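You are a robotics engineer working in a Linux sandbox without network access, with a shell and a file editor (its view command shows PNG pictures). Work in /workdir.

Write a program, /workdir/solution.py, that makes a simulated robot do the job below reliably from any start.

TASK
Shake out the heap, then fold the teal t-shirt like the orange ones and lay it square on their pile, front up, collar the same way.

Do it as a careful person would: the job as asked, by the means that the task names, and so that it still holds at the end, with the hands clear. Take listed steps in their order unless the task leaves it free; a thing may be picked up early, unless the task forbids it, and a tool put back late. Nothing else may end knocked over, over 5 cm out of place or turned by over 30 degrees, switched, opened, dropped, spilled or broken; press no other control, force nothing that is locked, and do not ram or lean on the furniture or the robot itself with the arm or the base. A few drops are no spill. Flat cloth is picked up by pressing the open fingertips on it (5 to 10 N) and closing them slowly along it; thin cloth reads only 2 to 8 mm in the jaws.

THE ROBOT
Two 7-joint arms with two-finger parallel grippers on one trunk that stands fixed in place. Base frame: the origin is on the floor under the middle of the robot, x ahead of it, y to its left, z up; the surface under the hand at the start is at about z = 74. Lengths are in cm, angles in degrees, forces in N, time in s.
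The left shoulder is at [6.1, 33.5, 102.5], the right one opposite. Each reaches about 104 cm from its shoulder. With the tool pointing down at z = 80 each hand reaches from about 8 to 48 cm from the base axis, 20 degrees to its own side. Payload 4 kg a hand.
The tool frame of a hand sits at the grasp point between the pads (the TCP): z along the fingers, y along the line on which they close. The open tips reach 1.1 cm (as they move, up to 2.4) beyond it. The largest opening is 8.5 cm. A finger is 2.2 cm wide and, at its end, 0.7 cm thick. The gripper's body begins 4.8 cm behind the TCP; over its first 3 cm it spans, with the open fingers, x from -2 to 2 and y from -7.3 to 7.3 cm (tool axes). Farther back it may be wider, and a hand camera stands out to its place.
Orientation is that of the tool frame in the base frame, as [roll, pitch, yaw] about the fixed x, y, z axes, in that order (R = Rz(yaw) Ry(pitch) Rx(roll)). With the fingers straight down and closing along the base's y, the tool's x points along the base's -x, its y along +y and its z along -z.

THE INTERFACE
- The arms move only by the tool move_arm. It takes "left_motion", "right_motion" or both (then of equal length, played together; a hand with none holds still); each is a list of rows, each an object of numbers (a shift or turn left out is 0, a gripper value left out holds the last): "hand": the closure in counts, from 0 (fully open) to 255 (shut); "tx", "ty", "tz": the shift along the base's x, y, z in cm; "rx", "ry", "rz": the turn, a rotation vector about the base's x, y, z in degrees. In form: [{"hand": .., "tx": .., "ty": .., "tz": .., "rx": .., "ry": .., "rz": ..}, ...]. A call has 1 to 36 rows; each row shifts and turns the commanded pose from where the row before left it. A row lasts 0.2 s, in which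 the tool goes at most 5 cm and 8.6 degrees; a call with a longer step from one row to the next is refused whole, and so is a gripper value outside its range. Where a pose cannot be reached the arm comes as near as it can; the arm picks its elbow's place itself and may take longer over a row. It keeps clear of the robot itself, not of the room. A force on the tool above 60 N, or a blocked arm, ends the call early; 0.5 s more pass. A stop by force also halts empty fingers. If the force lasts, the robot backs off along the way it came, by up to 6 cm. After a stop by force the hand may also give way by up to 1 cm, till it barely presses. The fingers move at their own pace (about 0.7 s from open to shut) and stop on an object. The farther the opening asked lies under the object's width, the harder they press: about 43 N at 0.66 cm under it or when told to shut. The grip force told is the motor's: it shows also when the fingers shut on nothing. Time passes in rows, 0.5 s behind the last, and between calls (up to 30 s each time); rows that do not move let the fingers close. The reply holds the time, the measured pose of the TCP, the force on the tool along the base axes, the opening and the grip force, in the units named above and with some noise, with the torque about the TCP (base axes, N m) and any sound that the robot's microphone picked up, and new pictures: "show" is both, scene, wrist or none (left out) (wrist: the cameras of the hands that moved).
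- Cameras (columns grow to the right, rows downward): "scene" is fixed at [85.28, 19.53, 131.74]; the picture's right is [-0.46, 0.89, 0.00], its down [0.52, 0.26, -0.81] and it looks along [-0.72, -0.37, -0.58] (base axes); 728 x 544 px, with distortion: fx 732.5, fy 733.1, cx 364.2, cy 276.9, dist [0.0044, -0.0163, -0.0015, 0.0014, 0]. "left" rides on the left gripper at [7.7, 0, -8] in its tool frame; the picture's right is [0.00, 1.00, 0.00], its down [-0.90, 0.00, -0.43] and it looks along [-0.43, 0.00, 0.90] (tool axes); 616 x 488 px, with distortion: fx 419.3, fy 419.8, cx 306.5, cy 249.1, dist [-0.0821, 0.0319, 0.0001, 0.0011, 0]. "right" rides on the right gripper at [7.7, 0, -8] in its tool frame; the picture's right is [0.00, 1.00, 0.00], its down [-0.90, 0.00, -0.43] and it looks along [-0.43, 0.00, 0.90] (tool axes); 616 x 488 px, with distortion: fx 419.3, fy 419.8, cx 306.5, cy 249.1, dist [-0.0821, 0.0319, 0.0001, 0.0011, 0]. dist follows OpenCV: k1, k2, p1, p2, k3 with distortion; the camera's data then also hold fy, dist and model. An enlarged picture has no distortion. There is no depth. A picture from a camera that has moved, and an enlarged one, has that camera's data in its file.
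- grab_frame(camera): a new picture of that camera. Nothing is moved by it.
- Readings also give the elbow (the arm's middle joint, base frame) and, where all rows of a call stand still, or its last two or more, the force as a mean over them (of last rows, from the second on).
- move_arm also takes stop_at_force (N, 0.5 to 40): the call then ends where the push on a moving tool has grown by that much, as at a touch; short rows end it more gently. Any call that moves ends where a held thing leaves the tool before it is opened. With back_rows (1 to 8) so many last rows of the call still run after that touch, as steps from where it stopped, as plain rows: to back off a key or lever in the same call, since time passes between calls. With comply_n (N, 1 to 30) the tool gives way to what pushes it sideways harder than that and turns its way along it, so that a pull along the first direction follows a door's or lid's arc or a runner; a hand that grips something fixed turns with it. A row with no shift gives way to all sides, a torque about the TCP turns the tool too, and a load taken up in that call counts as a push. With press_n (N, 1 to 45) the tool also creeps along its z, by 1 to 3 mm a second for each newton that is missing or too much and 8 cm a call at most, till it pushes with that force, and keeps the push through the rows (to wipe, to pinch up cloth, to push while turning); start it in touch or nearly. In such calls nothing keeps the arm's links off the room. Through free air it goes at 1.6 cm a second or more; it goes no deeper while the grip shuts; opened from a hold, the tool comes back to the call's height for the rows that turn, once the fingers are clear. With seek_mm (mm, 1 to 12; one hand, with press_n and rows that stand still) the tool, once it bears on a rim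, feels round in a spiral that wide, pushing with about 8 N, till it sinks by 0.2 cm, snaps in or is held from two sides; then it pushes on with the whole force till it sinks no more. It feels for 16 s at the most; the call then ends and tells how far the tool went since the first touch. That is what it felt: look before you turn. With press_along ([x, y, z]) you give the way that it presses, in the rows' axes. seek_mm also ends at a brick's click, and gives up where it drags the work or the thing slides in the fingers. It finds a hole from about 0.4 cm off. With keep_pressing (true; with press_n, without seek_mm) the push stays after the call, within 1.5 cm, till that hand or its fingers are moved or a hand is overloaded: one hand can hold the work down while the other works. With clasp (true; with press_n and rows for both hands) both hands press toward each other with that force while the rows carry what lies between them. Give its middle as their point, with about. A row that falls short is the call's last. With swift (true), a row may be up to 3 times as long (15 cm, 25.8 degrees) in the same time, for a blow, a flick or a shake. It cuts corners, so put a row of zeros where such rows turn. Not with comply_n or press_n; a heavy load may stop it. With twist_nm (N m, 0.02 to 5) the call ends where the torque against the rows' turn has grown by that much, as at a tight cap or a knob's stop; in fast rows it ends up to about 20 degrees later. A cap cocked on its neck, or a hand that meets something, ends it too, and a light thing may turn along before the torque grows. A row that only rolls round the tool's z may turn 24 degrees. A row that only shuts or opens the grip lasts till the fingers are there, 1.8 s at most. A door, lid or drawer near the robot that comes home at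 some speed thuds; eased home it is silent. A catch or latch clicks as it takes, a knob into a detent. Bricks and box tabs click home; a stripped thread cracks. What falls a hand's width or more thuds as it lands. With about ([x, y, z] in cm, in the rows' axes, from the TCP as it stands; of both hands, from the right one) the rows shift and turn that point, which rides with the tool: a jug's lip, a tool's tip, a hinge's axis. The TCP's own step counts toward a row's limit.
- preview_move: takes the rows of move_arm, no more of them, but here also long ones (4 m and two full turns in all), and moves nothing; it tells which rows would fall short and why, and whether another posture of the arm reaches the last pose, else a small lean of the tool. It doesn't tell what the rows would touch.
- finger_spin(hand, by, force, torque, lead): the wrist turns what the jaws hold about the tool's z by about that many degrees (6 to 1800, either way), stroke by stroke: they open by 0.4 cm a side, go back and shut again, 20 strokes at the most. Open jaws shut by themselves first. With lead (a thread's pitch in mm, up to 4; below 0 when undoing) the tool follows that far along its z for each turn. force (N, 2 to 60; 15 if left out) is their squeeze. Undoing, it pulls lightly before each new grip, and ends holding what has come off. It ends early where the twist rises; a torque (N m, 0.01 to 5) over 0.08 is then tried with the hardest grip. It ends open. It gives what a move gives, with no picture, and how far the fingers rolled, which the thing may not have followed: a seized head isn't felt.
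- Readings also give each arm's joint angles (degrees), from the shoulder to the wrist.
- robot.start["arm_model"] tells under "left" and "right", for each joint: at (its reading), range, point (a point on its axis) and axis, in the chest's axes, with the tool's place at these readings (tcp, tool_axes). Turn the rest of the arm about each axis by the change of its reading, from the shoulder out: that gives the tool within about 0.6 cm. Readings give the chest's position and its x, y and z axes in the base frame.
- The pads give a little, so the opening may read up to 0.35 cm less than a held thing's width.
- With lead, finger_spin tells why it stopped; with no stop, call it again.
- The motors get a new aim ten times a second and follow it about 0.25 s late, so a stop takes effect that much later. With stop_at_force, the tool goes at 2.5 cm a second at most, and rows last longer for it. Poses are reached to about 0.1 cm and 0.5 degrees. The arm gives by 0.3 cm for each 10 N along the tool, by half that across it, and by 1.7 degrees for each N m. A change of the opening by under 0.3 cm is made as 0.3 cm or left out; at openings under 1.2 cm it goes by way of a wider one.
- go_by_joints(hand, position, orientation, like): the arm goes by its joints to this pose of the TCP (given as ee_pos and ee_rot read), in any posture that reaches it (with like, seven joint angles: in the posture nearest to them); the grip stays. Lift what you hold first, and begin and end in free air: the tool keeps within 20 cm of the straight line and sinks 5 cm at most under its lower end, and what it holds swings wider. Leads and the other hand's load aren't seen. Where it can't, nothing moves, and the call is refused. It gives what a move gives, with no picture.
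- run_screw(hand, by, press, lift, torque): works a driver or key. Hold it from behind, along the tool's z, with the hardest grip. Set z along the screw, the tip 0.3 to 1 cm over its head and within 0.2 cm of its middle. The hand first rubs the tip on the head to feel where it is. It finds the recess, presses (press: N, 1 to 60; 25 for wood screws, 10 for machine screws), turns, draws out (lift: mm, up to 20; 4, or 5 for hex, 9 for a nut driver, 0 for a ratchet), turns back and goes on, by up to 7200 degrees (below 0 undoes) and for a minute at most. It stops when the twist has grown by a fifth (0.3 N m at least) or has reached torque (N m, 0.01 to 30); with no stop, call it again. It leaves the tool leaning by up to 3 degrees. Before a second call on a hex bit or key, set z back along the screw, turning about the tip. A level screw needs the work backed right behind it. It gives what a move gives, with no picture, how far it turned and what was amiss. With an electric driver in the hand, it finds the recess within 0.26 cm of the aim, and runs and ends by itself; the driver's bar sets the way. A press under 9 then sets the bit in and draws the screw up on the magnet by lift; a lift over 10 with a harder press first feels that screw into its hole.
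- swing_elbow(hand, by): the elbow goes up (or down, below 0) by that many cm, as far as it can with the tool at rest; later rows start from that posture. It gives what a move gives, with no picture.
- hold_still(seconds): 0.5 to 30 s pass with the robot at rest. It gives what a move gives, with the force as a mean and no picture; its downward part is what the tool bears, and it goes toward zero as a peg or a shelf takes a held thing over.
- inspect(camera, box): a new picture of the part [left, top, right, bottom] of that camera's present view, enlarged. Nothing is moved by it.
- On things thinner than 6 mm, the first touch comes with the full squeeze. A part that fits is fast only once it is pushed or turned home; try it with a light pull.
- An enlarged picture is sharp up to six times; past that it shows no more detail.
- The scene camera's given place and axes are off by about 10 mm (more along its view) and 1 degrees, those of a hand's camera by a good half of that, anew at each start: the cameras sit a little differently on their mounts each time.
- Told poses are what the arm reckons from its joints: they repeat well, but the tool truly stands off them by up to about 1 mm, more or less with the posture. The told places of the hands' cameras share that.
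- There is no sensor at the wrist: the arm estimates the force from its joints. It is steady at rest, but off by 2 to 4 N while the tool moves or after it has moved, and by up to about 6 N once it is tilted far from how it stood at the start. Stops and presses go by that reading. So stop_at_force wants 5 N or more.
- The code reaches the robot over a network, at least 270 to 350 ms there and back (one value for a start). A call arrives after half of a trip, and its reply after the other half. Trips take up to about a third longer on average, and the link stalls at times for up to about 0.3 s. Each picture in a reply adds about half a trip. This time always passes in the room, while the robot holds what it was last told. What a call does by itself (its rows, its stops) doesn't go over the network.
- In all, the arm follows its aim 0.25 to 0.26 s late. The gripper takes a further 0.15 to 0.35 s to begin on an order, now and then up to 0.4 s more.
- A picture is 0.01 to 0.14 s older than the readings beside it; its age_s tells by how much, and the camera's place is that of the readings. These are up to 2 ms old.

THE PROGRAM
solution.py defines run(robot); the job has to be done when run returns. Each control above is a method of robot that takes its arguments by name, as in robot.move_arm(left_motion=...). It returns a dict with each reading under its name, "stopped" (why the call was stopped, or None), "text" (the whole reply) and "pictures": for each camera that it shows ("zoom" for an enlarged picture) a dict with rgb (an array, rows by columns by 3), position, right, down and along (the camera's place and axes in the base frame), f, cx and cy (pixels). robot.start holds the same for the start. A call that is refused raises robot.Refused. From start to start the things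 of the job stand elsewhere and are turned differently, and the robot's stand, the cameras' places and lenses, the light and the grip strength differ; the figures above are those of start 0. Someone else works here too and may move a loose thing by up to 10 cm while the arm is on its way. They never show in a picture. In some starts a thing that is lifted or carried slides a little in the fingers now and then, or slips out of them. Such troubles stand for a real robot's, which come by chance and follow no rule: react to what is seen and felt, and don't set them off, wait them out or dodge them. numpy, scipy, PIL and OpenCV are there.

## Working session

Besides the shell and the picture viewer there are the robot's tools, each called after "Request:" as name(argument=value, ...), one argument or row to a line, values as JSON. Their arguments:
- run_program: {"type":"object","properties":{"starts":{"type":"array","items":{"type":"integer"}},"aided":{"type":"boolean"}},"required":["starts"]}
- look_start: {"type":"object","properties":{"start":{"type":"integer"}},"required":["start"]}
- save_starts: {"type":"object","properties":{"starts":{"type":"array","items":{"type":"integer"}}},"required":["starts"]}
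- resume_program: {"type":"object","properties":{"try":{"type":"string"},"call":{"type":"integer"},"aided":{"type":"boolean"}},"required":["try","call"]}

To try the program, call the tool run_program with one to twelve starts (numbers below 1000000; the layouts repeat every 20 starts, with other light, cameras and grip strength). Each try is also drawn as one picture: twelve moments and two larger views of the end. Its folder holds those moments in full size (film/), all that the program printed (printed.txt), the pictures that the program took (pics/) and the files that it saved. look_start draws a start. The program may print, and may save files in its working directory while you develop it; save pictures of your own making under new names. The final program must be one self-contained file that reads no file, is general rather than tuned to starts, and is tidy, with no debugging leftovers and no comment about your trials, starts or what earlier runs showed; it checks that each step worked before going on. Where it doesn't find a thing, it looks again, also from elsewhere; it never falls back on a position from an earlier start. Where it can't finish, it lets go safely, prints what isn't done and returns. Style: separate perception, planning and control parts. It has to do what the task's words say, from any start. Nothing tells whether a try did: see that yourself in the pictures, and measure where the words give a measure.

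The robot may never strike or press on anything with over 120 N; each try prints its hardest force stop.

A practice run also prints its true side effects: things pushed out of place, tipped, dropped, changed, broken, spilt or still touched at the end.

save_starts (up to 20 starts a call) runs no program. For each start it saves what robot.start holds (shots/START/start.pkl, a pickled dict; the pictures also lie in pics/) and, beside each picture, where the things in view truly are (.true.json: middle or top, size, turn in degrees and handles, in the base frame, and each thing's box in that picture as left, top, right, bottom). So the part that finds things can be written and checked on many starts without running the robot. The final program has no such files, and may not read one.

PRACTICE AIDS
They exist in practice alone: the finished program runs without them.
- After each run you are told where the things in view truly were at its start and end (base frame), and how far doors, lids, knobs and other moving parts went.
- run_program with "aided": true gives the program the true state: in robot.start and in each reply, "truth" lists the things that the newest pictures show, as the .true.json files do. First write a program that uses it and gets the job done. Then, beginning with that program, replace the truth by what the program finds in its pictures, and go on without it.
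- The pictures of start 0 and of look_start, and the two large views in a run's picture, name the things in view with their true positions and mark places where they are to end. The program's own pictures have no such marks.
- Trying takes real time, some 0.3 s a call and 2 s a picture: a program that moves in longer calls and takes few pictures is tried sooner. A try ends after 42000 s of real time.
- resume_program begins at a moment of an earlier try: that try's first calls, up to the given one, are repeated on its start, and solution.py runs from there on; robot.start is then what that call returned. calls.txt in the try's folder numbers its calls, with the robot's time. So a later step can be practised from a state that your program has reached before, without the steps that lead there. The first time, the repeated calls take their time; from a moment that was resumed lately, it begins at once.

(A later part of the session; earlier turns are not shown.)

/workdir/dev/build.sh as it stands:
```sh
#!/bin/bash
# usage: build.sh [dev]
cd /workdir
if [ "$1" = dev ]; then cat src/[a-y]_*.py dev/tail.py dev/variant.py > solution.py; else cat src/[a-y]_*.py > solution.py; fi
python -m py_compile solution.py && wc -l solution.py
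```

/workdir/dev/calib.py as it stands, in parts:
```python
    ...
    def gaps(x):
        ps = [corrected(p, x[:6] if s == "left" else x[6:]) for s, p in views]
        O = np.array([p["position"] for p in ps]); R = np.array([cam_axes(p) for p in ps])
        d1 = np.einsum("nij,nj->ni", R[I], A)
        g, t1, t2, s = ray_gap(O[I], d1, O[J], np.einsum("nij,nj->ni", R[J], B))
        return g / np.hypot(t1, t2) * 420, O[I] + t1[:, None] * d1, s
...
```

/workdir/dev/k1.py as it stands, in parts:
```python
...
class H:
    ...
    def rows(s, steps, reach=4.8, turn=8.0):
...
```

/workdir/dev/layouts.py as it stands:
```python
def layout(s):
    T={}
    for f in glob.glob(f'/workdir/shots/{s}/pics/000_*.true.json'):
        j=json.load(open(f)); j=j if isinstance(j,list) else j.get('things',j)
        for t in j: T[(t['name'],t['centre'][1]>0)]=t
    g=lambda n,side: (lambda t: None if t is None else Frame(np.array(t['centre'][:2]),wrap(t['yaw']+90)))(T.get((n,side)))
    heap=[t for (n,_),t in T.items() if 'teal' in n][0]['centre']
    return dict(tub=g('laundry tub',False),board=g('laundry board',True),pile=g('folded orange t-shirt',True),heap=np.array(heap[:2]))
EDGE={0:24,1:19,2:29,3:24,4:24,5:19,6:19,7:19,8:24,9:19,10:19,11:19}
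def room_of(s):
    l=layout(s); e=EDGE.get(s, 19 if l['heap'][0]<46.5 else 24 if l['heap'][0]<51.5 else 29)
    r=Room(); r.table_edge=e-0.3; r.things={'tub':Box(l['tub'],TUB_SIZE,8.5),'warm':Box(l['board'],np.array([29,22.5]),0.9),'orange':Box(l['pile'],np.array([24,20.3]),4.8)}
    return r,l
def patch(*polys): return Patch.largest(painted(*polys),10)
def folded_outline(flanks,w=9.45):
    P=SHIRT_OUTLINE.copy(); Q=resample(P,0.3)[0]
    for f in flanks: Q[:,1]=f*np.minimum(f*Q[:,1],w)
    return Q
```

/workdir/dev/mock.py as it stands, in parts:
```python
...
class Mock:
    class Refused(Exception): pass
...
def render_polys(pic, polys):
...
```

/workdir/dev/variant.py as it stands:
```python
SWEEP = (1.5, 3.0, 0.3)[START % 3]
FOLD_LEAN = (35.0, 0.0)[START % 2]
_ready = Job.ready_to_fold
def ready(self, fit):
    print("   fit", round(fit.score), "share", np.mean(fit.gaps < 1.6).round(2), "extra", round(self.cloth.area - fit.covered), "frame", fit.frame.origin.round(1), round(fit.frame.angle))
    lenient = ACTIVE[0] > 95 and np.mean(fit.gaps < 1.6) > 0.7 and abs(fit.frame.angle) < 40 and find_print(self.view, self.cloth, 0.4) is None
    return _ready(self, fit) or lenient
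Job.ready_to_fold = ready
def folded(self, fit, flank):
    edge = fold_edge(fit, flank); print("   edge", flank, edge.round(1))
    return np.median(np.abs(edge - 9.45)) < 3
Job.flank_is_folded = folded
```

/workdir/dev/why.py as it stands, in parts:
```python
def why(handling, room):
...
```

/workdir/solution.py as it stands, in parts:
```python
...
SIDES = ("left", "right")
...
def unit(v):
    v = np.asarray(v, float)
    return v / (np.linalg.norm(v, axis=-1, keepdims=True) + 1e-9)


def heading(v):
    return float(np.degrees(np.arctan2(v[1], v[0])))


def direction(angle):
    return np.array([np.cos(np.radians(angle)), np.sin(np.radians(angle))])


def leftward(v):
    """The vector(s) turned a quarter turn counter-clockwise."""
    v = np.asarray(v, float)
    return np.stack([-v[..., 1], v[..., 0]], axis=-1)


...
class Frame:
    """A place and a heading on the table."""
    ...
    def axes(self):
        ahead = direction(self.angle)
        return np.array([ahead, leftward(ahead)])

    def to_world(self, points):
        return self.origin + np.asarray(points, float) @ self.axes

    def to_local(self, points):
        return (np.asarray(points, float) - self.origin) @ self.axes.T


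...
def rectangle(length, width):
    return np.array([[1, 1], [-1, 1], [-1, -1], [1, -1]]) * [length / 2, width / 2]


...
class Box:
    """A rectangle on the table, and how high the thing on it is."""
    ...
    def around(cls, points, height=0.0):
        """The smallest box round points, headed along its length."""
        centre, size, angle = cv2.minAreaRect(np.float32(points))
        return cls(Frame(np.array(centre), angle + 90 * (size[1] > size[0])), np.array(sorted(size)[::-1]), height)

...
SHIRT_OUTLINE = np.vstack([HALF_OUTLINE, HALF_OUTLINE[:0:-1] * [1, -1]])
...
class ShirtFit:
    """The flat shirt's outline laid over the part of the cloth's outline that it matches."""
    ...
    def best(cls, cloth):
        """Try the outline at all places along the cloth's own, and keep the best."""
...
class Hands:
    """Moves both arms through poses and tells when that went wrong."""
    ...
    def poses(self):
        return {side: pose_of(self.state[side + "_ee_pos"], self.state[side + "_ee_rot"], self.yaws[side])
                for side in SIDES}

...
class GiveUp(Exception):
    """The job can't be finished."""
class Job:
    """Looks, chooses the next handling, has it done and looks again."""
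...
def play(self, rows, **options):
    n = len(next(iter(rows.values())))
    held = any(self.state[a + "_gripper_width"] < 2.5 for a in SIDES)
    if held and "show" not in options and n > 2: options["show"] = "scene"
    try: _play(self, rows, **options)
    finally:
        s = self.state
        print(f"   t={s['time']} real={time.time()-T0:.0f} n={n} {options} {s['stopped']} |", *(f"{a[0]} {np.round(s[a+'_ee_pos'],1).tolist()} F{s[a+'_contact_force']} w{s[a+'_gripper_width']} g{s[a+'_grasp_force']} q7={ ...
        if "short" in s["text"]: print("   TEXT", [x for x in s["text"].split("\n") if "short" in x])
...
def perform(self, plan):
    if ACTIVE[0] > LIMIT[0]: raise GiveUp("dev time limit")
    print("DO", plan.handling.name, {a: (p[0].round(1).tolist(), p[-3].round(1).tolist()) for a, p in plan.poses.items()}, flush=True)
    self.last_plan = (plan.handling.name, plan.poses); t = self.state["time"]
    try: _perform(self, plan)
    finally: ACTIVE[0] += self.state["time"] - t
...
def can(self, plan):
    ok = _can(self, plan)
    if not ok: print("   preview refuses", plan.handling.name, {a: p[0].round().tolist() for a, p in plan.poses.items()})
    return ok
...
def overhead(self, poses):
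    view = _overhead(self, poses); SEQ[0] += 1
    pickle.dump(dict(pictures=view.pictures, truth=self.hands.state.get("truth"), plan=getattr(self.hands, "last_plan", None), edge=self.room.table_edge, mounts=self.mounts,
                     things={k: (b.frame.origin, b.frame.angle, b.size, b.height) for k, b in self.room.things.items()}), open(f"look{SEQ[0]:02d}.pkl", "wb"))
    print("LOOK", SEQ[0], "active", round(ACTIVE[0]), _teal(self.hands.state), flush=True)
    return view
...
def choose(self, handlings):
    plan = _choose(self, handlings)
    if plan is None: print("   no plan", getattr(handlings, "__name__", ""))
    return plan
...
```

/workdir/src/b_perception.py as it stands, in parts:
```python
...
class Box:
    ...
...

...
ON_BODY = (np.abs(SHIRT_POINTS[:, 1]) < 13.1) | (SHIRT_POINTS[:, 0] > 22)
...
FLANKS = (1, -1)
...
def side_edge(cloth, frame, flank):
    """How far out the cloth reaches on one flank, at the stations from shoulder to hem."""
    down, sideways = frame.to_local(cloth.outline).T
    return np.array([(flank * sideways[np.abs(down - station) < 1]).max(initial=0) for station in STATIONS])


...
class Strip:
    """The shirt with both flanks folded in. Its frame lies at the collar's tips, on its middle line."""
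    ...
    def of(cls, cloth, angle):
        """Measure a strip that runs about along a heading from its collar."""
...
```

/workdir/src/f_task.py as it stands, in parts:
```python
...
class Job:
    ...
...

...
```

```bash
def letting_go(track, way, sweep):
    """A track with the waypoints on which the opened hand sweeps the edge flat along way, and rises."""
    return [*track, *(track[-1] + [*(sweep * way), rise, 0, 0, 0] for rise in (0.2, 12))]


def footprint(outline, pinches):
    """Balls that cover a cloth's outline and the grippers at its (edge, outward) pinches."""
    balls = [[*point, 1.6, 0.0] for point in resample(outline, 2.5)[0]]
    for edge, outward in pinches:
        pose = np.array([*THIN_BITE.at(np.array(edge), outward)[:2], TABLE_Z + FINGERTIP, outward + 90, 0, 0])
        balls += list(gripper_balls(pose, THIN_BITE.opening)[[0, 1, 2, 4, 5, 6]])
    return np.array(balls)


def roomiest(room, balls, angles):
    """The frame near the robot in which a footprint keeps clearest of everything."""
    places = np.array(list(product(np.arange(0, 13.0), np.arange(-36, 12.0))))
    best, place = -np.inf, None
    for angle in angles:
        turned = Frame(np.zeros(2), angle).to_world(balls[:, :2])
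        origins = places + [room.table_edge + 3.5 - turned[:, 0].min(), 0]
        laid = np.dstack([origins[:, None] + turned, np.broadcast_to(balls[:, 2:], (len(origins), len(balls), 2))])
        crowding = np.log(np.exp(-room.clearance(laid) / 1.5).sum(axis=1) + 0.1)
        score = -1.5 * crowding - 0.25 * places[:, 0]
        if score.max() > best:
            best, place = score.max(), Frame(origins[score.argmax()], angle)
    return place


def folding_place(room):
    """Where the open shirt is to lie, collar toward the robot, with room to fold it."""
    pinches = [(mirrored(spot, flank), 90 * flank) for spot in (CUFF, SEAM_END) for flank in FLANKS]
    return roomiest(room, footprint(SHIRT_OUTLINE, pinches), np.arange(-12, 21, 4.0))


def turning_place(room):
    """Where the shirt can lie crosswise, halfway through a turn that is too far for one go."""
    outline = np.clip(SHIRT_OUTLINE, [0, -19], [36, 19])
    return roomiest(room, footprint(outline, [(on_top_edge(15 * flank), 180) for flank in FLANKS]), (80, 90, 100))


def draping(depth):
    """Distance still to go and height, as cloth that hangs so deep is laid down on the table."""
    return [(depth + 2, depth + 8), (depth + 0.5, depth), (depth - 8, depth - 4.5), (8, 11.5), (2, 3.5), (0, 1.0)]


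HANGING = 4     # the waypoint of a lay at which the cloth hangs free


def lay_tracks(pinches, centre, turn, way, profile, slack):
    """Tracks that lift two pinched points, turn them together and lay the cloth along way."""
    pinches = np.array(pinches)
    start = pinches[:, :2].mean(axis=0)
    spread = pinches[:, :2] - start
    spread -= slack / 2 * unit(spread)
    hanging, top, first = centre - profile[0][0] * way, profile[0][1], pinches[0, 2] + 7
    course = [(start + share * (hanging - start), share * turn, first + rise * (top - first))
              for share, rise in ((0, 0), (0.3, 0.55), (0.65, 0.9))]
    course += [(centre - ahead * way, turn, height) for ahead, height in profile]
    return [[pinch] + [waypoint(Frame(place, angle).to_world(offset), height, pinch[3] + angle)
                       for place, angle, height in course] for pinch, offset in zip(pinches, spread)]


def hang_and_trail(room, tips, thickness, level=0.0, onto=()):
    """Hang the cloth from a tip, shake it and trail it on the table, so that its lowest tip lies free."""
    length, bite = 52.0, THIN_BITE if thickness < 1 else THICK_BITE
    trail = np.array([[0, 1], [25, 8], [length + 3, 5], [length + 3, -5], [25, -8], [0, -1]])
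    place = roomiest(room, footprint(trail, [((0, 0), 180), ((length, 0), 0)]), (30, 40, 50))
    way = -direction(place.angle)
    for tip, outward in tips:
        pinch = bite.at(tip, outward, level)
        across = outward + wrap(heading(way) - outward, 90)
        track = [pinch, pinch + [0, 0, 14, 0, 0, 0], waypoint(place.origin - 38 * way, HANG_HEIGHT, across)]
        track += [waypoint(place.origin - ahead * way, height, across)
                  for ahead, height in ((length + 3, length - 4), (9, 14), (2, 2.0))]
        yield Handling("shake out", np.array([letting_go(track, way, 1.5)]), bite.opening, thickness,
                       twist=40.0, hanging=2, shake=True, onto=onto)


def stretch_and_lay(room, ends):
    """Lift two far ends, shake the cloth between them and lay it toward the robot."""
    half, depth = distance(ends[0][0], ends[1][0]) / 2, 29.0
    shape = np.array([[0, half], [16, half - 3], [depth, 10], [depth, -10], [16, 3 - half], [0, -half]])
    later = [(mirrored(spot, flank), 45 * flank) for spot in ((9, 26), (30, 4)) for flank in FLANKS]
    place = roomiest(room, footprint(shape, [((0, half), 90), ((0, -half), -90), *later]), (-20, -10, 0, 10, 20))
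    pinches = [THIN_BITE.at(tip, outward) for tip, outward in ends]
    turn = wrap(place.angle + 90 - heading(pinches[0] - pinches[1]), 90)
    profile = [(depth + 3, depth + 18)] + draping(depth)[1:]
    tracks = lay_tracks(pinches, place.origin, turn, -direction(place.angle), profile, slack=THIN_BITE.opening)
    tracks = [letting_go(track, direction(track[-1][3]), 1.5) for track in tracks]
    yield Handling("stretch", np.array(tracks), THIN_BITE.opening, 1.0, twist=40.0, hanging=HANGING, shake=True)


def lay_open(hold, place, flip):
    """Lift the shirt by a hold and lay it open at a place, turned over or not."""
    pinches = [THIN_BITE.at(edge, hold.outward) for edge in hold.edges]
    spots = hold.spots * [1, -1 if flip else 1] - [hold.sense * THIN_BITE.depth, 0]
    ends, way = place.to_world(spots), hold.sense * direction(place.angle)
    turn = wrap(heading(ends[1] - ends[0]) - heading(hold.edges[1] - hold.edges[0]))
    depth = SHIRT_LENGTH / 2 + abs(spots[:, 0].mean() - SHIRT_LENGTH / 2)
    tracks = lay_tracks(pinches, ends.mean(axis=0), turn, way, draping(depth), slack=0.8)
    return Handling("lay open", np.array([letting_go(track, way, 1.5) for track in tracks]), THIN_BITE.opening,
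                    twist=20.0, hanging=HANGING)


def fold_track(pinch, end, level, lean, sweep):
    """The arc on which a pinched edge is turned over to a point, so high above the table."""
    middle, arm = (pinch[:2] + end) / 2, (pinch[:2] - end) / 2
    top = max(0.7 * np.linalg.norm(arm), level + 0.8)
    track = [pinch, waypoint(pinch[:2], 0.8, pinch[3])]
    for angle in (45, 90, 135, 180):
        along, up = direction(angle)
        height = top * up if angle < 100 else level + (top - level) * up
        track.append(waypoint(middle + along * arm, height, pinch[3], lean * min(angle / 135, 1) * unit(arm)))
    return letting_go(track, -unit(arm), sweep)


def fold_flank(frame, edges, flank, half_width, inset=0.0):
    """Turn one flank, sleeve and all, over onto the shirt's back. The sleeve may be taken inside its edge."""
    tracks = []
    for (down, sideways), slack, inside in zip(frame.to_local(edges), FLAP_SLACK, (inset, 0.0)):
        out = flank * sideways - inside
        pinch = THIN_BITE.at(frame.to_world([down, flank * out]), frame.angle + 90 * flank)
        tracks.append(fold_track(pinch, frame.to_world([down, flank * (2 * half_width - out + slack)]), 1.9, 15.0, 3.0))
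    return Handling("fold a flank", np.array(tracks), THIN_BITE.opening)


def fold_in_half(cloth, strip):
    """Turn the hem over onto the shoulders."""
    landing = 2 * FOLDED_SIZE[0] - strip.length + HEM_SLACK
    for half_spacing in (7.0, 7.6):
        spots = np.array([[strip.length, flank * half_spacing] for flank in FLANKS])
        edges = edge_points(cloth, strip.frame, spots, 0, 3.0)
        if edges is not None:
            tracks = [fold_track(THICK_BITE.at(edge, strip.frame.angle), strip.frame.to_world([landing, sideways]), 2.4, 0, 3.5)
                      for edge, sideways in zip(edges, spots[:, 1])]
            yield Handling("fold in half", np.array(tracks), THICK_BITE.opening, 0.9)


def carry_to_pile(cloth, packet, pile):
    """Lift the face-down packet by its fold and drape it face up on the pile, collar end first."""
    way, depth, level = -direction(pile.frame.angle), packet.size[0] - THICK_BITE.depth, pile.height
    centre = pile.frame.origin + (packet.size[0] / 2 - THICK_BITE.depth) * way
    profile = [(ahead, level + height) for ahead, height in
               ((depth + 4, depth + 7), (depth + 2, depth + 0.5), (depth - 5, depth - 3), (2, 4.2), (0, 2.0))]
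    for half_spacing in (7.0, 7.6):
        spots = [[-packet.size[0] / 2, flank * half_spacing] for flank in FLANKS]
        edges = edge_points(cloth, packet.frame, spots, 180, 3.0)
        if edges is not None:
            pinches = [THICK_BITE.at(edge, packet.frame.angle + 180) for edge in edges]
            tracks = lay_tracks(pinches, centre, wrap(pile.frame.angle + 180 - packet.frame.angle), way, profile, slack=0.0)
            yield Handling("carry to the pile", np.array([letting_go(track, way, 3.5) for track in tracks]),
                           THICK_BITE.opening, 1.0, hanging=HANGING, onto=("orange",))
EOF
python - <<'EOF'
p='/workdir/src/c_arms.py'; s=open(p).read()
s=s.replace('''    shake_at: int = None
''','''    hanging: int = 0            # the waypoint at which the cloth is to hang free for a moment
    shake: bool = False
''')
open(p,'w').write(s)
p='/workdir/src/e_control.py'; s=open(p).read()
s=s.replace('''class Interrupted(Exception):
    """A move was stopped, fell short or lost the cloth."""
''','''class Interrupted(Exception):
    """A move was stopped, fell short or lost the cloth."""


class Missed(Interrupted):
    """A pinch caught nothing; the cloth lies about as it did."""
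''')
a=s.index('    def _check_hold'); 
s=s[:a]+'''    def _holding(self, side):
        return EMPTY_JAWS < self.state[side + "_gripper_width"] < RELEASE_OPENING - 0.5

    def _touch_down(self, sides, depth):
        rows = [{"tz": -0.5}] * round(depth / 0.5 - 0.6)
        self.state = self.robot.move_arm(**{side + "_motion": rows for side in sides}, stop_at_force=PINCH_FORCE)

    def _pinch(self, plan):
        handling = plan.handling
        legs = [(step, BRISK) for step in plan.approach] + [(plan.above(handling.thickness + 0.3), SLOW)]
        self.move(legs, handling.opening)
        if handling.thickness > 1.0:
            self._touch_down(plan.poses, handling.thickness)
        self._play({side: [{}, {}, {"hand": 255}] for side in plan.poses}, press_n=PINCH_FORCE)
        if not all(map(self._holding, plan.poses)):
            raise Missed("a pinch caught nothing")

    def _carry(self, steps):
        low = [min(pose[2] for pose in step.values()) < TABLE_Z + 12 for step in steps]
        self.move([(step, STEADY if slow else BRISK) for step, slow in zip(steps, low)])

    def _shake(self, sides):
        self._play({side: [{"tz": -12}, {"tz": 12}] * 2 + [{}] for side in sides}, swift=True)

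    def perform(self, plan):
        """Pinch, carry and let go as planned."""
        hanging = plan.handling.hanging
        self._pinch(plan)
        if hanging:
            self._carry(plan.steps(1, hanging + 1))
        if plan.handling.shake:
            self._shake(plan.poses)
        self._carry(plan.steps(hanging + 1, -2))
        self._grip(plan.poses, RELEASE_OPENING)
        self.move(list(zip(plan.steps(-2), (SLOW, BRISK))))

    def put_back(self, plan):
        """After a mishap: bring cloth that is held in the air over the place that it came from."""
        lifted = [side for side, pose in self.poses().items() if self._holding(side) and pose[2] > TABLE_Z + 14]
        if lifted:
            with suppress(Interrupted):
                self.move([(step, STEADY) for step in passage(self.poses(), plan.above(13))])

    def let_go(self):
        """Open the jaws and rise clear of everything on the table."""
        for _ in range(3):
            with suppress(Interrupted):
                self._grip(SIDES, RELEASE_OPENING + 1.5)
                risen = {side: pose + [0, 0, max(0.0, TABLE_Z + 20 - pose[2]), 0, 0, 0] for side, pose in self.poses().items()}
                return self.move([(risen, STEADY)])
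'''
open(p,'w').write(s)
p='/workdir/src/a_head.py'; s=open(p).read()
s=s.replace('from dataclasses import dataclass\n','from contextlib import suppress\nfrom dataclasses import dataclass, replace\n')
open(p,'w').write(s)
EOF
cat > src/f_task.py <<'EOF'


# ----------------------------------------------------------------------------
# The job
# ----------------------------------------------------------------------------

MOST_HANDLINGS = 45
MOST_LAYS = 5
WIDEST_HOLD = 15.0
CALIBRATION_VIEWS = [(48, 20, 106, -55, 6, -8), (52, 18, 108, 50, 0, 0), (48, 20, 116, -20, 38, -14)]
OTHER_VIEWS = [(42, 16, 120, 0, 12, 0), (48, 30, 122, 0, 25, 0), (58, 20, 118, 0, 35, 0)]


class GiveUp(Exception):
    """The job can't be finished."""


def both_hands(view):
    """The left hand's pose and its mirror image for the right hand."""
    return {side: np.array(view, float) * [1, sign, 1, sign, 1, sign] for side, sign in OUTWARD.items()}


class Job:
    """Looks, chooses the next handling, has it done and looks again."""

    def __init__(self, robot):
        self.hands = Hands(robot)
        self.shots = [(side, robot.start["pictures"][side]) for side in SIDES]
        self.mounts = dict.fromkeys(SIDES, np.zeros(6))
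        self.room = Room()
        self.view = self.cloth = self.pile = None
        self.handlings = 0
        self.shirt_angle = self.folded_flank = 0

    # Looking

    def overhead(self, poses):
        try:
            pictures = self.hands.pictures_from(poses)
        except Interrupted:
            self.hands.let_go()
            pictures = self.hands.pictures_from(poses)
        view = Overhead(remounted(picture, self.mounts[side]) for side, picture in pictures.items())
        self.room.update(view)
        return view

    def search(self, find, what):
        """Find something in the present view, or else from other places."""
        if self.view is None:
            self.view = self.overhead(LOOK_POSES)
            self.hands.keep_posture()
        others = iter(OTHER_VIEWS)
        while (found := find(self.view)) is None:
            other = next(others, None)
            if other is None:
                raise GiveUp(f"{what} is nowhere to be seen")
            self.view = self.overhead(both_hands(other))
        return found

    def look(self, height):
        self.cloth = self.search(lambda view: find_cloth(view, height), "the teal shirt")

    def view_of_pile(self, height=117):
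        place = self.search(lambda view: self.room.things.get("orange"), "the orange pile").frame.origin
        return self.overhead({"left": np.array([max(place[0] - 3.5, 41), place[1], height, 0, 25, 0])})

    def look_at_pile(self):
        for height in (117, 121, 114):
            self.pile = find_pile(self.view_of_pile(height))
            if self.pile:
                return
        raise GiveUp("the top of the orange pile can't be made out")

    def prepare(self):
        """Calibrate the cameras and survey the table."""
        self.hands.face_outward()
        for views in (CALIBRATION_VIEWS, OTHER_VIEWS):
            for poses in [*map(both_hands, views), LOOK_POSES]:
                self.shots += self.hands.pictures_from(poses).items()
            mounts = calibrate_mounts(self.shots)
            if mounts:
                self.mounts = mounts
                break
        self.room.table_edge = self.search(find_table_edge, "the table's edge")
        self.view_of_pile()

    # Acting

    def choose(self, handlings):
        """The first plan for any of the handlings that the arms can follow."""
        for handling in handlings:
            for plan in islice(plans_for(handling, self.room), 4):
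                if self.hands.can_do(plan):
                    return plan
        return None

    def carry_out(self, plan):
        self.handlings += 1
        if self.handlings > MOST_HANDLINGS:
            raise GiveUp("too many steps went wrong")
        self.view = None
        try:
            self.hands.perform(plan)
        except Interrupted as trouble:
            print(f"{plan.handling.name}: {trouble}")
            self.hands.put_back(plan)
            self.hands.let_go()
            raise

    def step(self, options, height):
        """Look and do one of the options that the look gives; whether one was done.

        A pinch that catches nothing is planned anew, a little deeper in the cloth.
        """
        for misses in range(3):
            self.look(height)
            plan = self.choose(handling.deeper(0.6 * misses) for handling in options())
            if plan is None:
                return False
            try:
                self.carry_out(plan)
                return True
            except Missed:
                continue
            except Interrupted:
                return False
        return False

    # The options at each step; there are none unless the step before has worked

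    def hangs(self):
        tips = find_hem_corners(self.cloth) + find_tips(self.cloth)
        return hang_and_trail(self.room, tips, 0.7 if self.cloth.area > 550 else 3.0)

    def stretches(self):
        ends = find_ends(self.cloth)
        return stretch_and_lay(self.room, ends) if distance(ends[0][0], ends[1][0]) > 30 else []

    def face_up(self):
        return find_print(self.view, self.cloth, 0.4) is not None

    def open_lays(self):
        fit, place = ShirtFit.best(self.cloth), folding_place(self.room)
        shoulders, hem = fit.shoulder_hold(WIDEST_HOLD), fit.hem_hold()
        if shoulders:
            yield lay_open(shoulders, place, self.face_up())
            for flip in (self.face_up(), not self.face_up()):
                yield lay_open(shoulders, turning_place(self.room), flip)
        if hem:
            for flip in (self.face_up(), not self.face_up()):
                yield lay_open(hem, place, flip)

    def flank_folds(self, fit, flank, half_width):
        edges = fit.flank_edges(flank)
        if fit.body_is_flat and edges is not None:
            for inset in (0.0, 1.5, 3.0, 4.5):
                yield fold_flank(fit.frame, edges, flank, half_width, inset)

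    def first_flank_folds(self):
        fit = ShirtFit.best(self.cloth)
        self.shirt_angle = fit.frame.angle
        for self.folded_flank in FLANKS:
            yield from self.flank_folds(fit, self.folded_flank, FOLDED_SIZE[1] / 2)

    def second_flank_folds(self):
        fit = ShirtFit.best(self.cloth, self.folded_flank)
        edge = side_edge(self.cloth, fit.frame, self.folded_flank)
        if np.abs(edge - FOLDED_SIZE[1] / 2).max() < 2.0:
            yield from self.flank_folds(fit, -self.folded_flank, (FOLDED_SIZE[1] * 1.5 - np.median(edge)) / 2)

    def half_folds(self):
        strip = Strip.of(self.cloth, self.shirt_angle)
        self.shirt_angle = strip.frame.angle
        if np.abs(strip.widths - FOLDED_SIZE[1]).max() < 2.2 and abs(strip.length - SHIRT_LENGTH) < 3:
            yield from fold_in_half(self.cloth, strip)

    def carries(self):
        packet = Box.around(self.cloth.outline, FOLDED_HEIGHT).headed(self.shirt_angle + 180)
        if np.abs(packet.size - FOLDED_SIZE).max() < 2.4:
            self.look_at_pile()
            yield from carry_to_pile(self.cloth, packet, self.pile)

    # The steps in their order

    def ready_to_fold(self, lays):
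        self.look(0.4)
        fit = ShirtFit.best(self.cloth)
        placed = abs(fit.frame.angle) < 35 and not self.face_up()
        return placed and fit.body_is_flat and fit.sleeve_reach() > (19.5 if lays < 3 else 16.5)

    def spread(self):
        """Shake the shirt out and lay it open; whether it then lies face down, ready to be folded."""
        if self.step(self.hangs, 1.0):
            self.step(self.stretches, 0.8)
        for lays in range(1, MOST_LAYS + 1):
            if not self.step(self.open_lays, 0.4):
                return False
            if self.ready_to_fold(lays):
                return True
        return False

    def fold(self):
        return (self.step(self.first_flank_folds, 0.4) and self.step(self.second_flank_folds, 0.5)
                and self.step(self.half_folds, 0.7))

    def stack(self):
        if not self.step(self.carries, 1.2):
            return False
        self.view_of_pile()
        return True

    def do(self):
        self.prepare()
        while True:
            before = self.handlings
            if self.spread() and self.fold() and self.stack():
                return
            if self.handlings == before:
                raise GiveUp("no part of the shirt can be reached")


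def run(robot):
    job = Job(robot)
    try:
        job.do()
    except (GiveUp, Interrupted, robot.Refused) as reason:
        job.hands.let_go()
        print(f"Not done: {reason}")
EOF
python - <<'EOF'
p='/workdir/src/c_arms.py'; s=open(p).read()
s=s.replace('''    onto: tuple = ()            # things that the cloth is to be laid on
''','''    onto: tuple = ()            # things that the cloth lies on or is to be laid on

    def deeper(self, depth):
        """The same with the pinches so much farther inside the cloth."""
        tracks = self.tracks.copy()
        tracks[:, :2, :2] -= depth * direction(tracks[:, 0, 3]).T[:, None]
        return replace(self, tracks=tracks)
''')
open(p,'w').write(s)
p='/workdir/src/b_perception.py'; s=open(p).read()
s=s.replace('''    @property
    def corners(self):
''','''    def headed(self, angle):
        """The same box with the side that is nearest to a heading as its length."""
        quarters = round(wrap(angle - self.frame.angle) / 90)
        return Box(Frame(self.frame.origin, wrap(self.frame.angle + 90 * quarters)), np.roll(self.size, quarters), self.height)

    @property
    def corners(self):
''')
a=s.index('    if sun is None:\n        return None\n    toward'); b=s.index('def find_pile')
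s=s[:a]+'    return None if sun is None else box.headed(heading(box.frame.origin - sun))\n\n\n'+s[b:]
s=s.replace('''    def __init__(self, table_edge):
        self.table_edge = table_edge
''','''    def __init__(self):
        self.table_edge = None
''')
open(p,'w').write(s)
EOF
sed -i 's/r=Room(e-0.3);/r=Room(); r.table_edge=e-0.3;/' dev/layouts.py
cat > dev/t_hold.py <<'EOF'
exec(open('/workdir/dev/lib2.py').read())
S=L('/workdir/dev/samples.pkl')
for n,(m,o,nr),im,t in S:
    c=Patch(m,o,nr); t0=time.time(); fit=ShirtFit.best(c); sh=fit.shoulder_hold(15); hh=fit.hem_hold()
    err=distance(fit.frame.to_world([1.7,0]),np.array(t['neck'][:2]))
    print(f"{n:22s} open {t['lies_open']:.2f} sc{fit.score:4.0f} a{fit.frame.angle:5.0f} neckerr{err:5.1f} sh {None if sh is None else sh.spots[:,1]} hem {hh is not None} flat {fit.body_is_flat} {np.mean(fit.gaps[ON_BODY]<1.4):.2f} extra {c.area-fit.covered:.0f} sleeve {fit.sleeve_reach():.1f} t{time.time()-t0:.2f}")
EOF
python dev/t_hold.py
```

```text
004_start0/laid21      open 0.37 sc  62 a  177 neckerr  4.4 sh None hem False flat False 0.19 extra 19 sleeve 20.8 t0.14
004_start0/laid27      open 0.50 sc  88 a -113 neckerr  0.3 sh [ 15. -15.] hem False flat False 0.28 extra 16 sleeve 20.9 t0.16
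004_start0/laid33      open 0.78 sc 127 a  178 neckerr  0.4 sh [ 15. -15.] hem False flat False 0.52 extra 2 sleeve 17.1 t0.15
004_start1/laid21      open 0.57 sc 106 a  134 neckerr  0.4 sh [ 11. -15.] hem False flat False 0.45 extra 16 sleeve 11.1 t0.16
004_start1/laid27      open 0.70 sc 128 a   -5 neckerr 21.2 sh None hem True flat False 0.72 extra 4 sleeve 22.0 t0.17
004_start1/laid33      open 0.90 sc 169 a  176 neckerr  0.3 sh [ 15. -15.] hem False flat False 0.84 extra 5 sleeve 18.1 t0.18
004_start2/laid21      open 0.77 sc 134 a   -4 neckerr 17.7 sh None hem True flat False 0.72 extra 5 sleeve 21.8 t0.17
004_start2/laid27      open 0.78 sc 111 a -179 neckerr  0.9 sh None hem False flat False 0.61 extra 5 sleeve 18.2 t0.15
004_start2/laid33      open 0.84 sc 151 a -174 neckerr  0.3 sh [ 15. -15.] hem False flat False 0.57 extra 8 sleeve 17.1 t0.17
004_start3/laid21      open 0.65 sc 117 a  137 neckerr  0.4 sh [ 15. -15.] hem False flat False 0.34 extra 7 sleeve 18.9 t0.16
004_start3/laid27      open 0.71 sc 128 a   -2 neckerr 19.9 sh None hem True flat False 0.72 extra 11 sleeve 19.7 t0.16
004_start3/laid33      open 0.71 sc 125 a   -9 neckerr 20.2 sh None hem True flat False 0.72 extra 11 sleeve 20.6 t0.16
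004_start4/laid21      open 0.64 sc  95 a   83 neckerr 30.9 sh None hem False flat False 0.59 extra 26 sleeve 12.6 t0.16
004_start4/laid27      open 0.83 sc 123 a -180 neckerr  2.2 sh [ 15. -15.] hem False flat False 0.42 extra 6 sleeve 16.0 t0.15
004_start4/laid33      open 0.31 sc  59 a  168 neckerr 27.6 sh None hem False flat False 0.28 extra 17 sleeve 0.0 t0.13
004_start5/laid21      open 0.66 sc 118 a  136 neckerr  0.6 sh [ 15. -15.] hem False flat False 0.40 extra 10 sleeve 19.7 t0.16
004_start5/laid27      open 0.68 sc 123 a   -3 neckerr 21.7 sh None hem True flat False 0.72 extra 22 sleeve 4.2 t0.17
004_start5/laid33      open 0.70 sc 127 a   -6 neckerr 21.6 sh None hem True flat False 0.72 extra 19 sleeve 20.2 t0.16
004_start6/laid21      open 0.45 sc  70 a  127 neckerr  3.6 sh None hem False flat False 0.18 extra 34 sleeve 9.1 t0.15
004_start6/laid27      open 0.70 sc 112 a  120 neckerr  0.4 sh [ 15. -15.] hem False flat False 0.28 extra 7 sleeve 17.8 t0.17
004_start6/laid33      open 0.63 sc  98 a    0 neckerr 24.5 sh None hem False flat False 0.71 extra 40 sleeve 0.0 t0.16
004_start7/laid21      open 0.42 sc  64 a  131 neckerr 22.0 sh None hem False flat False 0.25 extra 9 sleeve 7.7 t0.15
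004_start7/laid27      open 0.23 sc  41 a -129 neckerr  8.0 sh None hem False flat False 0.22 extra 4 sleeve 5.5 t0.13
004_start8/laid21      open 0.42 sc  71 a   38 neckerr 37.6 sh None hem False flat False 0.52 extra 48 sleeve 0.0 t0.13
004_start8/laid27      open 0.62 sc  93 a  -85 neckerr 22.8 sh None hem False flat False 0.61 extra 44 sleeve 0.0 t0.15
004_start8/laid33      open 0.83 sc 130 a  113 neckerr  1.9 sh None hem False flat False 0.59 extra 3 sleeve 18.5 t0.17
004_start9/laid21      open 0.43 sc  78 a -111 neckerr 22.4 sh None hem False flat False 0.35 extra 39 sleeve 1.8 t0.17
004_start9/laid27      open 0.42 sc  78 a   37 neckerr 28.4 sh None hem False flat False 0.52 extra 3 sleeve 0.0 t0.15
004_start9/laid33      open 0.77 sc 133 a    2 neckerr 16.9 sh None hem True flat False 0.72 extra 10 sleeve 22.2 t0.16
004_start10/laid21     open 0.22 sc  47 a   16 neckerr  2.9 sh None hem False flat False 0.22 extra 2 sleeve 12.6 t0.13
004_start10/laid27     open 0.37 sc  61 a  151 neckerr 14.0 sh None hem False flat False 0.28 extra 3 sleeve 10.7 t0.13
004_start10/laid33     open 0.73 sc 110 a -115 neckerr  0.7 sh [ 15. -14.] hem False flat False 0.35 extra 7 sleeve 17.2 t0.16
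004_start11/laid21     open 0.55 sc  94 a  131 neckerr  0.5 sh None hem False flat False 0.28 extra 14 sleeve 10.5 t0.16
004_start11/laid27     open 0.72 sc 129 a   -5 neckerr 20.4 sh None hem True flat False 0.72 extra 12 sleeve 21.7 t0.16
004_start11/laid33     open 0.73 sc 130 a    1 neckerr 17.6 sh None hem True flat False 0.72 extra 5 sleeve 21.7 t0.16
006_0_5                open 0.26 sc  55 a  134 neckerr 21.1 sh None hem False flat False 0.15 extra 35 sleeve 0.0 t0.12
006_0_6                open 0.43 sc  67 a  110 neckerr  2.4 sh None hem False flat False 0.22 extra 8 sleeve 5.4 t0.15
006_0_7                open 0.42 sc  67 a  138 neckerr 14.6 sh None hem False flat False 0.27 extra 125 sleeve 5.6 t0.14
006_0_8                open 0.42 sc  67 a  123 neckerr 21.7 sh None hem False flat False 0.24 extra 39 sleeve 18.9 t0.14
006_0_9                open 0.40 sc  61 a -135 neckerr  8.3 sh None hem False flat False 0.42 extra 10 sleeve 3.6 t0.14
006_0_10               open 0.52 sc  80 a  -42 neckerr  9.0 sh None hem False flat False 0.48 extra 4 sleeve 0.0 t0.14
006_0_11               open 0.38 sc  64 a  136 neckerr  8.2 sh None hem False flat False 0.25 extra 93 sleeve 2.3 t0.14
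006_4_3                open 0.42 sc  66 a  -88 neckerr 15.8 sh None hem False flat False 0.27 extra 28 sleeve 16.0 t0.12
006_4_4                open 0.56 sc 105 a  140 neckerr  0.5 sh [ 15. -15.] hem False flat False 0.36 extra 8 sleeve 16.8 t0.15
006_4_5                open 0.74 sc 137 a   -6 neckerr  0.6 sh [ 15. -15.] hem False flat False 0.45 extra 10 sleeve 23.3 t0.15
006_4_6                open 0.73 sc 140 a   -3 neckerr  0.3 sh [ 15. -15.] hem False flat False 0.45 extra 8 sleeve 23.5 t0.16
006_4_7                open 0.72 sc 141 a   -6 neckerr  0.6 sh [ 15. -15.] hem False flat False 0.45 extra 7 sleeve 23.9 t0.17
006_4_8                open 0.34 sc  57 a  -63 neckerr 43.7 sh None hem False flat False 0.45 extra 90 sleeve 0.0 t0.14
006_10_3               open 0.35 sc  58 a  -82 neckerr 13.0 sh None hem False flat False 0.18 extra 26 sleeve 12.3 t0.13
006_10_4               open 0.55 sc  92 a  145 neckerr  0.6 sh None hem False flat False 0.35 extra 14 sleeve 14.3 t0.16
006_10_6               open 0.76 sc 138 a   -0 neckerr  0.3 sh [ 15. -15.] hem False flat False 0.42 extra 16 sleeve 23.2 t0.17
008_4_1                open 0.90 sc 178 a    2 neckerr  0.4 sh [ 15. -14.] hem True flat True 1.00 extra 4 sleeve 16.9 t0.17
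008_4_2                open 0.93 sc 190 a    5 neckerr  0.4 sh [ 15. -15.] hem True flat True 1.00 extra 5 sleeve 20.6 t0.17
008_4_3                open 0.93 sc 193 a    5 neckerr  0.3 sh [ 15. -15.] hem True flat True 1.00 extra 9 sleeve 19.0 t0.16
009_4_1                open 0.77 sc 141 a    4 neckerr  0.4 sh None hem False flat False 0.74 extra 3 sleeve 9.9 t0.15
```

```bash
cd /workdir && cat > dev/flow.py <<'EOF'
"""Runs solution.py against the kinematic mock with a scripted cloth. usage: flow.py start variant [why]"""
import sys, os, glob, json
s=int(sys.argv[1]); V=int(sys.argv[2]); os.makedirs(f'/tmp/flow_start{s}',exist_ok=True); os.chdir(f'/tmp/flow_start{s}')
exec(open('/workdir/dev/mock.py').read()); exec(compile(open('/workdir/solution.py').read(),'/workdir/solution.py','exec')); exec(open('/workdir/dev/layouts.py').read())
room,l=room_of(s); TEAL=(50,130,120); SUN=(235,200,60); rng=np.random.default_rng(s*10+V)
def disc(c,r=2.3): return c+r*np.array([direction(a) for a in range(0,360,30)])
S=dict(polys=[l['heap']+np.array([[10,0],[4,8],[-3,11],[-10,1],[-4,-9],[3,-11]])],sun=None,z=74.5,face=V%2,flanks=[])
def render(pic,m):
    P=[(l['board'].to_world(rectangle(29,22.5)),74.9,(200,160,110)),(l['pile'].to_world(rectangle(22.9,18.9)),78.5,(200,110,50)),(disc(l['pile'].to_world([-5,0])),78.6,SUN)]
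    P+=[(p,S['z'],TEAL) for p in S['polys']]+([(disc(S['sun']),S['z'],SUN)] if S['sun'] is not None else [])
    return render_polys(pic,P)
calibrate_mounts=lambda shots:dict.fromkeys(SIDES,np.zeros(6)); find_table_edge=lambda v:room.table_edge; find_tub=lambda v:room.things['tub']
def through(a,b,A,B):
    fr=Frame(np.zeros(2),heading(B-A)-heading(np.array(b)-a)); return Frame((A+B)/2-fr.to_world((np.array(a)+b)/2),fr.angle)
_p=Hands.perform
def perf(self,plan):
    _p(self,plan); h=plan.handling; e=h.tracks[:,-3,:2]; S['sun']=None
    if h.name=='shake out': S['polys']=[Frame(e[0],heading(h.tracks[0,3,:2]-e[0])).to_world([[-2,0],[25,7],[49,0],[25,-7]])]
    elif h.name=='stretch':
        e=e[np.argsort(e[:,1])]; f=1 if V%4<2 else -1; A,B=(e[0],e[1]) if f==-1 else (e[1],e[0])
        fr=through([10.5,-24.7*f],[44,16.*f],A,B); Q=SHIRT_OUTLINE*[1,f]; S['polys']=[fr.to_world(np.array([*Q[:9],*Q[12:]]))]; S['fr']=fr
        if S['face'] and V>=4: S['sun']=fr.to_world([15,0])
    elif h.name=='lay open':
        way=unit(h.tracks[0,-3,:2]-h.tracks[0,-5,:2]); loc=S['fr'].to_local(h.tracks[:,0,:2]); hem=loc[0,0]>22
        t=np.sign(leftward(way if hem else -way)@(e[0]-e[1])); S['face']^=int(t!=np.sign(loc[0,1]))
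        sp=loc*[1,t*np.sign(loc[0,1])]+[-1.7 if hem else 1.7,0]; fr=through(sp[0],sp[1],e[0],e[1])
        fr=S['fr']=Frame(fr.origin+rng.uniform(-1,1,2),fr.angle+rng.uniform(-3,3)); S['polys']=[fr.to_world(SHIRT_OUTLINE)]; S['flanks']=[]
        if S['face']: S['sun']=fr.to_world([15,0])
    elif h.name=='fold a flank':
        f=int(np.sign(S['fr'].to_local(h.tracks[0,0,:2])[1])); S['flanks'].append(f)
        fr=S['fr']=Frame(S['fr'].origin+S['fr'].axes[1]*f*0.7,S['fr'].angle); S['polys']=[fr.to_world(folded_outline(S['flanks']))]
    elif h.name=='fold in half': S['polys']=[S['fr'].to_world(rectangle(22.5,19)+[11,0])]
    else: S['polys']=[l['pile'].to_world(rectangle(22.5,19))]; S['sun']=l['pile'].to_world([-5,0]); S['z']=80
    NAMES.append(h.name.split()[-1]+(f"@{S['fr'].angle:.0f}" if h.name=='lay open' else ''))
NAMES=[]
Hands.perform=perf
def pv(self,left_motion=None,right_motion=None):
    assert len(left_motion)==len(right_motion)<=36
    for m in (left_motion,right_motion):
        d=sum(np.linalg.norm([r[k] for k in ('tx','ty','tz')]) for r in m); t=sum(np.linalg.norm([r[k] for k in ('rx','ry','rz')]) for r in m)
        if d>400 or t>720: print('   preview too long',round(d),round(t)); raise self.Refused()
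    return {'text':'every row is in reach'}
Mock.preview_move=pv
exec(open("/workdir/dev/why.py").read())
if len(sys.argv)>3:
    _pf=plans_for
    def plans_for(h,r):
        o=list(_pf(h,r))
        if not o: print("  WHY",h.name); why(h,r)
        return o
MOST_HANDLINGS=10
run(Mock(s,render)); print('SUMMARY',s,V,NAMES)
EOF
cat > dev/tail.py <<'EOF'


# ---- development only -------------------------------------------------------
import os, pickle, time
START = int(os.getcwd().split("start")[-1]) if "start" in os.getcwd() else 0
T0 = time.time(); LIMIT = [300.0]; ACTIVE = [0.0]; SEQ = [0]; FAILS = [0]; SCENE = [True]
def _teal(state):
    for t in state.get("truth", []) or []:
        if "teal" in t["name"]: return {k: t[k] for k in t if k not in ("name", "box")}
_play = Hands._play
def play(self, rows, **options):
    n = len(next(iter(rows.values())))
    held = any(self.state[a + "_gripper_width"] < 2.5 for a in SIDES)
    if SCENE[0] and held and "show" not in options and n > 2: options["show"] = "scene"
    try: _play(self, rows, **options)
    finally:
        s = self.state
        print(f"   t={s['time']} real={time.time()-T0:.0f} n={n} {options} {s['stopped']} |", *(f"{a[0]} {np.round(s[a+'_ee_pos'],1).tolist()} F{s[a+'_contact_force']} w{s[a+'_gripper_width']} g{s[a+'_grasp_force']} q7={s[a+'_joint angles'][6]} el{np.round(s[a+'_elbow']).astype(int).tolist()} |" for a in rows), flush=True)
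        if "short" in s["text"]: print("   TEXT", [x for x in s["text"].split("\n") if "short" in x])
Hands._play = play
_perform = Hands.perform
def perform(self, plan):
    if ACTIVE[0] > LIMIT[0]: raise GiveUp("dev time limit")
    if FAILS[0] >= 4: raise GiveUp("dev: failures in a row")
    print("DO", plan.handling.name, {a: (p[0].round(1).tolist(), p[-3].round(1).tolist()) for a, p in plan.poses.items()}, flush=True)
    self.last_plan = (plan.handling.name, plan.poses); t = self.state["time"]; FAILS[0] += 1
    try: _perform(self, plan); FAILS[0] = 0
    finally: ACTIVE[0] += self.state["time"] - t
Hands.perform = perform
_can = Hands.can_do
def can(self, plan):
    ok = _can(self, plan)
    if not ok: print("   preview refuses", plan.handling.name, {a: p[0].round().tolist() for a, p in plan.poses.items()})
    return ok
Hands.can_do = can
_overhead = Job.overhead
def overhead(self, poses):
    view = _overhead(self, poses); SEQ[0] += 1
    pickle.dump(dict(pictures=view.pictures, truth=self.hands.state.get("truth"), plan=getattr(self.hands, "last_plan", None), edge=self.room.table_edge, mounts=self.mounts,
                     things={k: (b.frame.origin, b.frame.angle, b.size, b.height) for k, b in self.room.things.items()}), open(f"look{SEQ[0]:02d}.pkl", "wb"))
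    print("LOOK", SEQ[0], "t", self.hands.state["time"], "active", round(ACTIVE[0]), _teal(self.hands.state), flush=True)
    return view
Job.overhead = overhead
_step = Job.step
def step(self, options, height):
    name = getattr(options, "__name__", "?")
    def told():
        try:
            if name in ("open_lays", "first_flank_folds", "second_flank_folds"):
                fit = ShirtFit.best(self.cloth, self.folded_flank if name[0] == "s" else 0)
                print(f"   fit sc{fit.score:.0f} at", fit.frame.origin.round(1), f"a{fit.frame.angle:.1f} body {np.mean(fit.gaps[ON_BODY & fit.unfolded] < 1.4):.2f} extra {self.cloth.area - fit.covered:.0f} up {self.face_up()}")
                if name[0] != "o": print("   edges", *(side_edge(self.cloth, fit.frame, f).round(1) for f in FLANKS))
            if name == "half_folds":
                st = Strip.of(self.cloth, self.shirt_angle); print("   strip", st.frame.origin.round(1), round(st.frame.angle, 1), f"len {st.length:.1f} off {st.collar_offset:.1f}", st.widths.round(1))
            if name == "carries":
                b = Box.around(self.cloth.outline).headed(self.shirt_angle + 180); print("   packet", b.frame.origin.round(1), round(b.frame.angle, 1), b.size.round(1), f"fill {self.cloth.area / b.size.prod():.2f}")
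        except Exception as e: print("   told failed", repr(e))
        return options()
    done = _step(self, told, height); print("STEP", name, done, flush=True)
    return done
Job.step = step
_run = run
def run(robot):
    try: _run(robot)
    finally: print(" " * 3000)
EOF
: > dev/variant.py; dev/build.sh dev && time python dev/flow.py 4 0 why | grep -v "^   t=" | cut -c1-260
```

```text
1467 solution.py
LOOK 1 t 13.5 active 0 None
LOOK 2 t 15.8 active 0 None
DO shake out {'left': ([46.1, 7.7, 76.3, 14.4, 0.0, 0.0], [31.5, -14.0, 78.3, -60.0, 0.0, 0.0])}
STEP hangs True
LOOK 3 t 40.9 active 22 None
DO stretch {'right': ([32.1, -13.7, 76.3, -57.4, 0.0, 0.0], [27.4, -23.9, 77.3, 2.5, -6.0, 0.0]), 'left': ([71.4, 9.1, 76.3, -59.8, 0.0, 0.0], [27.3, 17.9, 77.3, 0.0, -2.0, 0.0])}
STEP stretches True
LOOK 4 t 63.1 active 41 None
   fit sc154 at [51.1 11. ] a-140.6 body 0.51 extra 2 up False
  WHY lay open
    ('left', 'right') cross -0.77
    ('right', 'left') cross -1.0
DO lay open {'right': ([55.2, -5.0, 76.3, 129.4, 0.0, 0.0], [31.6, -10.0, 77.3, -0.4, 0.0, 0.0]), 'left': ([36.0, 18.1, 76.3, 125.8, 0.0, 0.0], [60.8, -10.0, 77.3, -0.4, 0.0, 0.0])}
STEP open_lays True
LOOK 5 t 86.6 active 61 None
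   fit sc238 at [ 46.7 -18.3] a92.3 body 1.00 extra 1 up False
DO lay open {'left': ([31.4, -11.7, 76.3, 2.3, 0.0, 0.0], [35.0, 12.2, 77.3, -86.0, 0.0, 0.0]), 'right': ([61.4, -10.5, 76.3, 2.3, 0.0, 0.0], [37.1, -16.9, 77.3, -86.0, 0.0, 0.0])}
STEP open_lays True
LOOK 6 t 108.1 active 79 None
   fit sc237 at [26.3 -2.5] a6.5 body 1.00 extra 2 up False
   edges [18.5 24.6 23.8 22.  20.4 15.9 15.9 15.8 15.9 15.9 15.8] [18.6 24.5 23.6 21.9 16.  15.9 15.9 15.9 15.9 15.9 15.9]
DO fold a flank {'right': ([37.2, 20.6, 76.3, 6.5, 0.0, 0.0], [39.7, -1.1, 78.1, 6.5, -1.7, 14.9]), 'left': ([65.3, 16.3, 76.3, 6.5, 0.0, 0.0], [66.4, 6.7, 78.1, 6.5, -1.7, 14.9])}
STEP first_flank_folds True
LOOK 7 t 124.5 active 92 None
   fit sc154 at [26.2 -1.7] a6.5 body 1.00 extra 1 up False
   edges [9.5 9.4 9.4 9.5 9.4 9.4 9.5 9.4 9.4 9.4 9.5] [18.4 24.6 23.7 22.  16.  16.  15.9 15.9 16.  16.  16. ]
DO fold a flank {'left': ([42.1, -21.9, 76.3, -173.5, 0.0, 0.0], [39.6, 0.1, 78.1, -173.5, 1.7, -14.9]), 'right': ([68.5, -11.5, 76.3, 6.5, 0.0, 0.0], [67.1, -1.3, 78.1, 6.5, 5.7, -14.9])}
STEP second_flank_folds True
LOOK 8 t 145.1 active 108 None
   strip [26.6 -2.4] 6.5 len 43.0 off -0.2 [19.  19.  19.1 19.  18.9 18.8 18.9 18.9 18.9 18.8 18.8]
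DO fold in half {'left': ([66.9, 9.2, 76.3, 96.5, 0.0, 0.0], [31.5, 5.2, 78.7, 96.5, 0.0, 0.0]), 'right': ([68.3, -4.7, 76.3, -83.5, 0.0, 0.0], [33.1, -8.7, 78.7, -83.5, 0.0, 0.0])}
STEP half_folds True
LOOK 9 t 163.3 active 122 None
   packet [37.4 -1.2] -173.6 [22.4 19.3] fill 0.99
LOOK 10 t 165.6 active 122 None
DO carry to the pile {'right': ([47.5, -7.9, 76.2, 96.4, -2.2, 19.9], [37.0, 32.6, 83.0, 63.2, 9.0, 17.8]), 'left': ([45.8, 6.8, 76.3, 96.4, 0.0, 0.0], [43.6, 45.8, 83.1, 63.2, 0.0, 0.0])}
STEP carries True
LOOK 11 t 186.1 active 138 None
LOOK 12 t 188.4 active 138 None
                                                                                                                                                                                                                                                                    
SUMMARY 4 0 ['out', 'stretch', 'open@92', 'open@7', 'flank', 'flank', 'half', 'pile']
real	0m6.327s
user	0m6.468s
sys	0m0.222s
```

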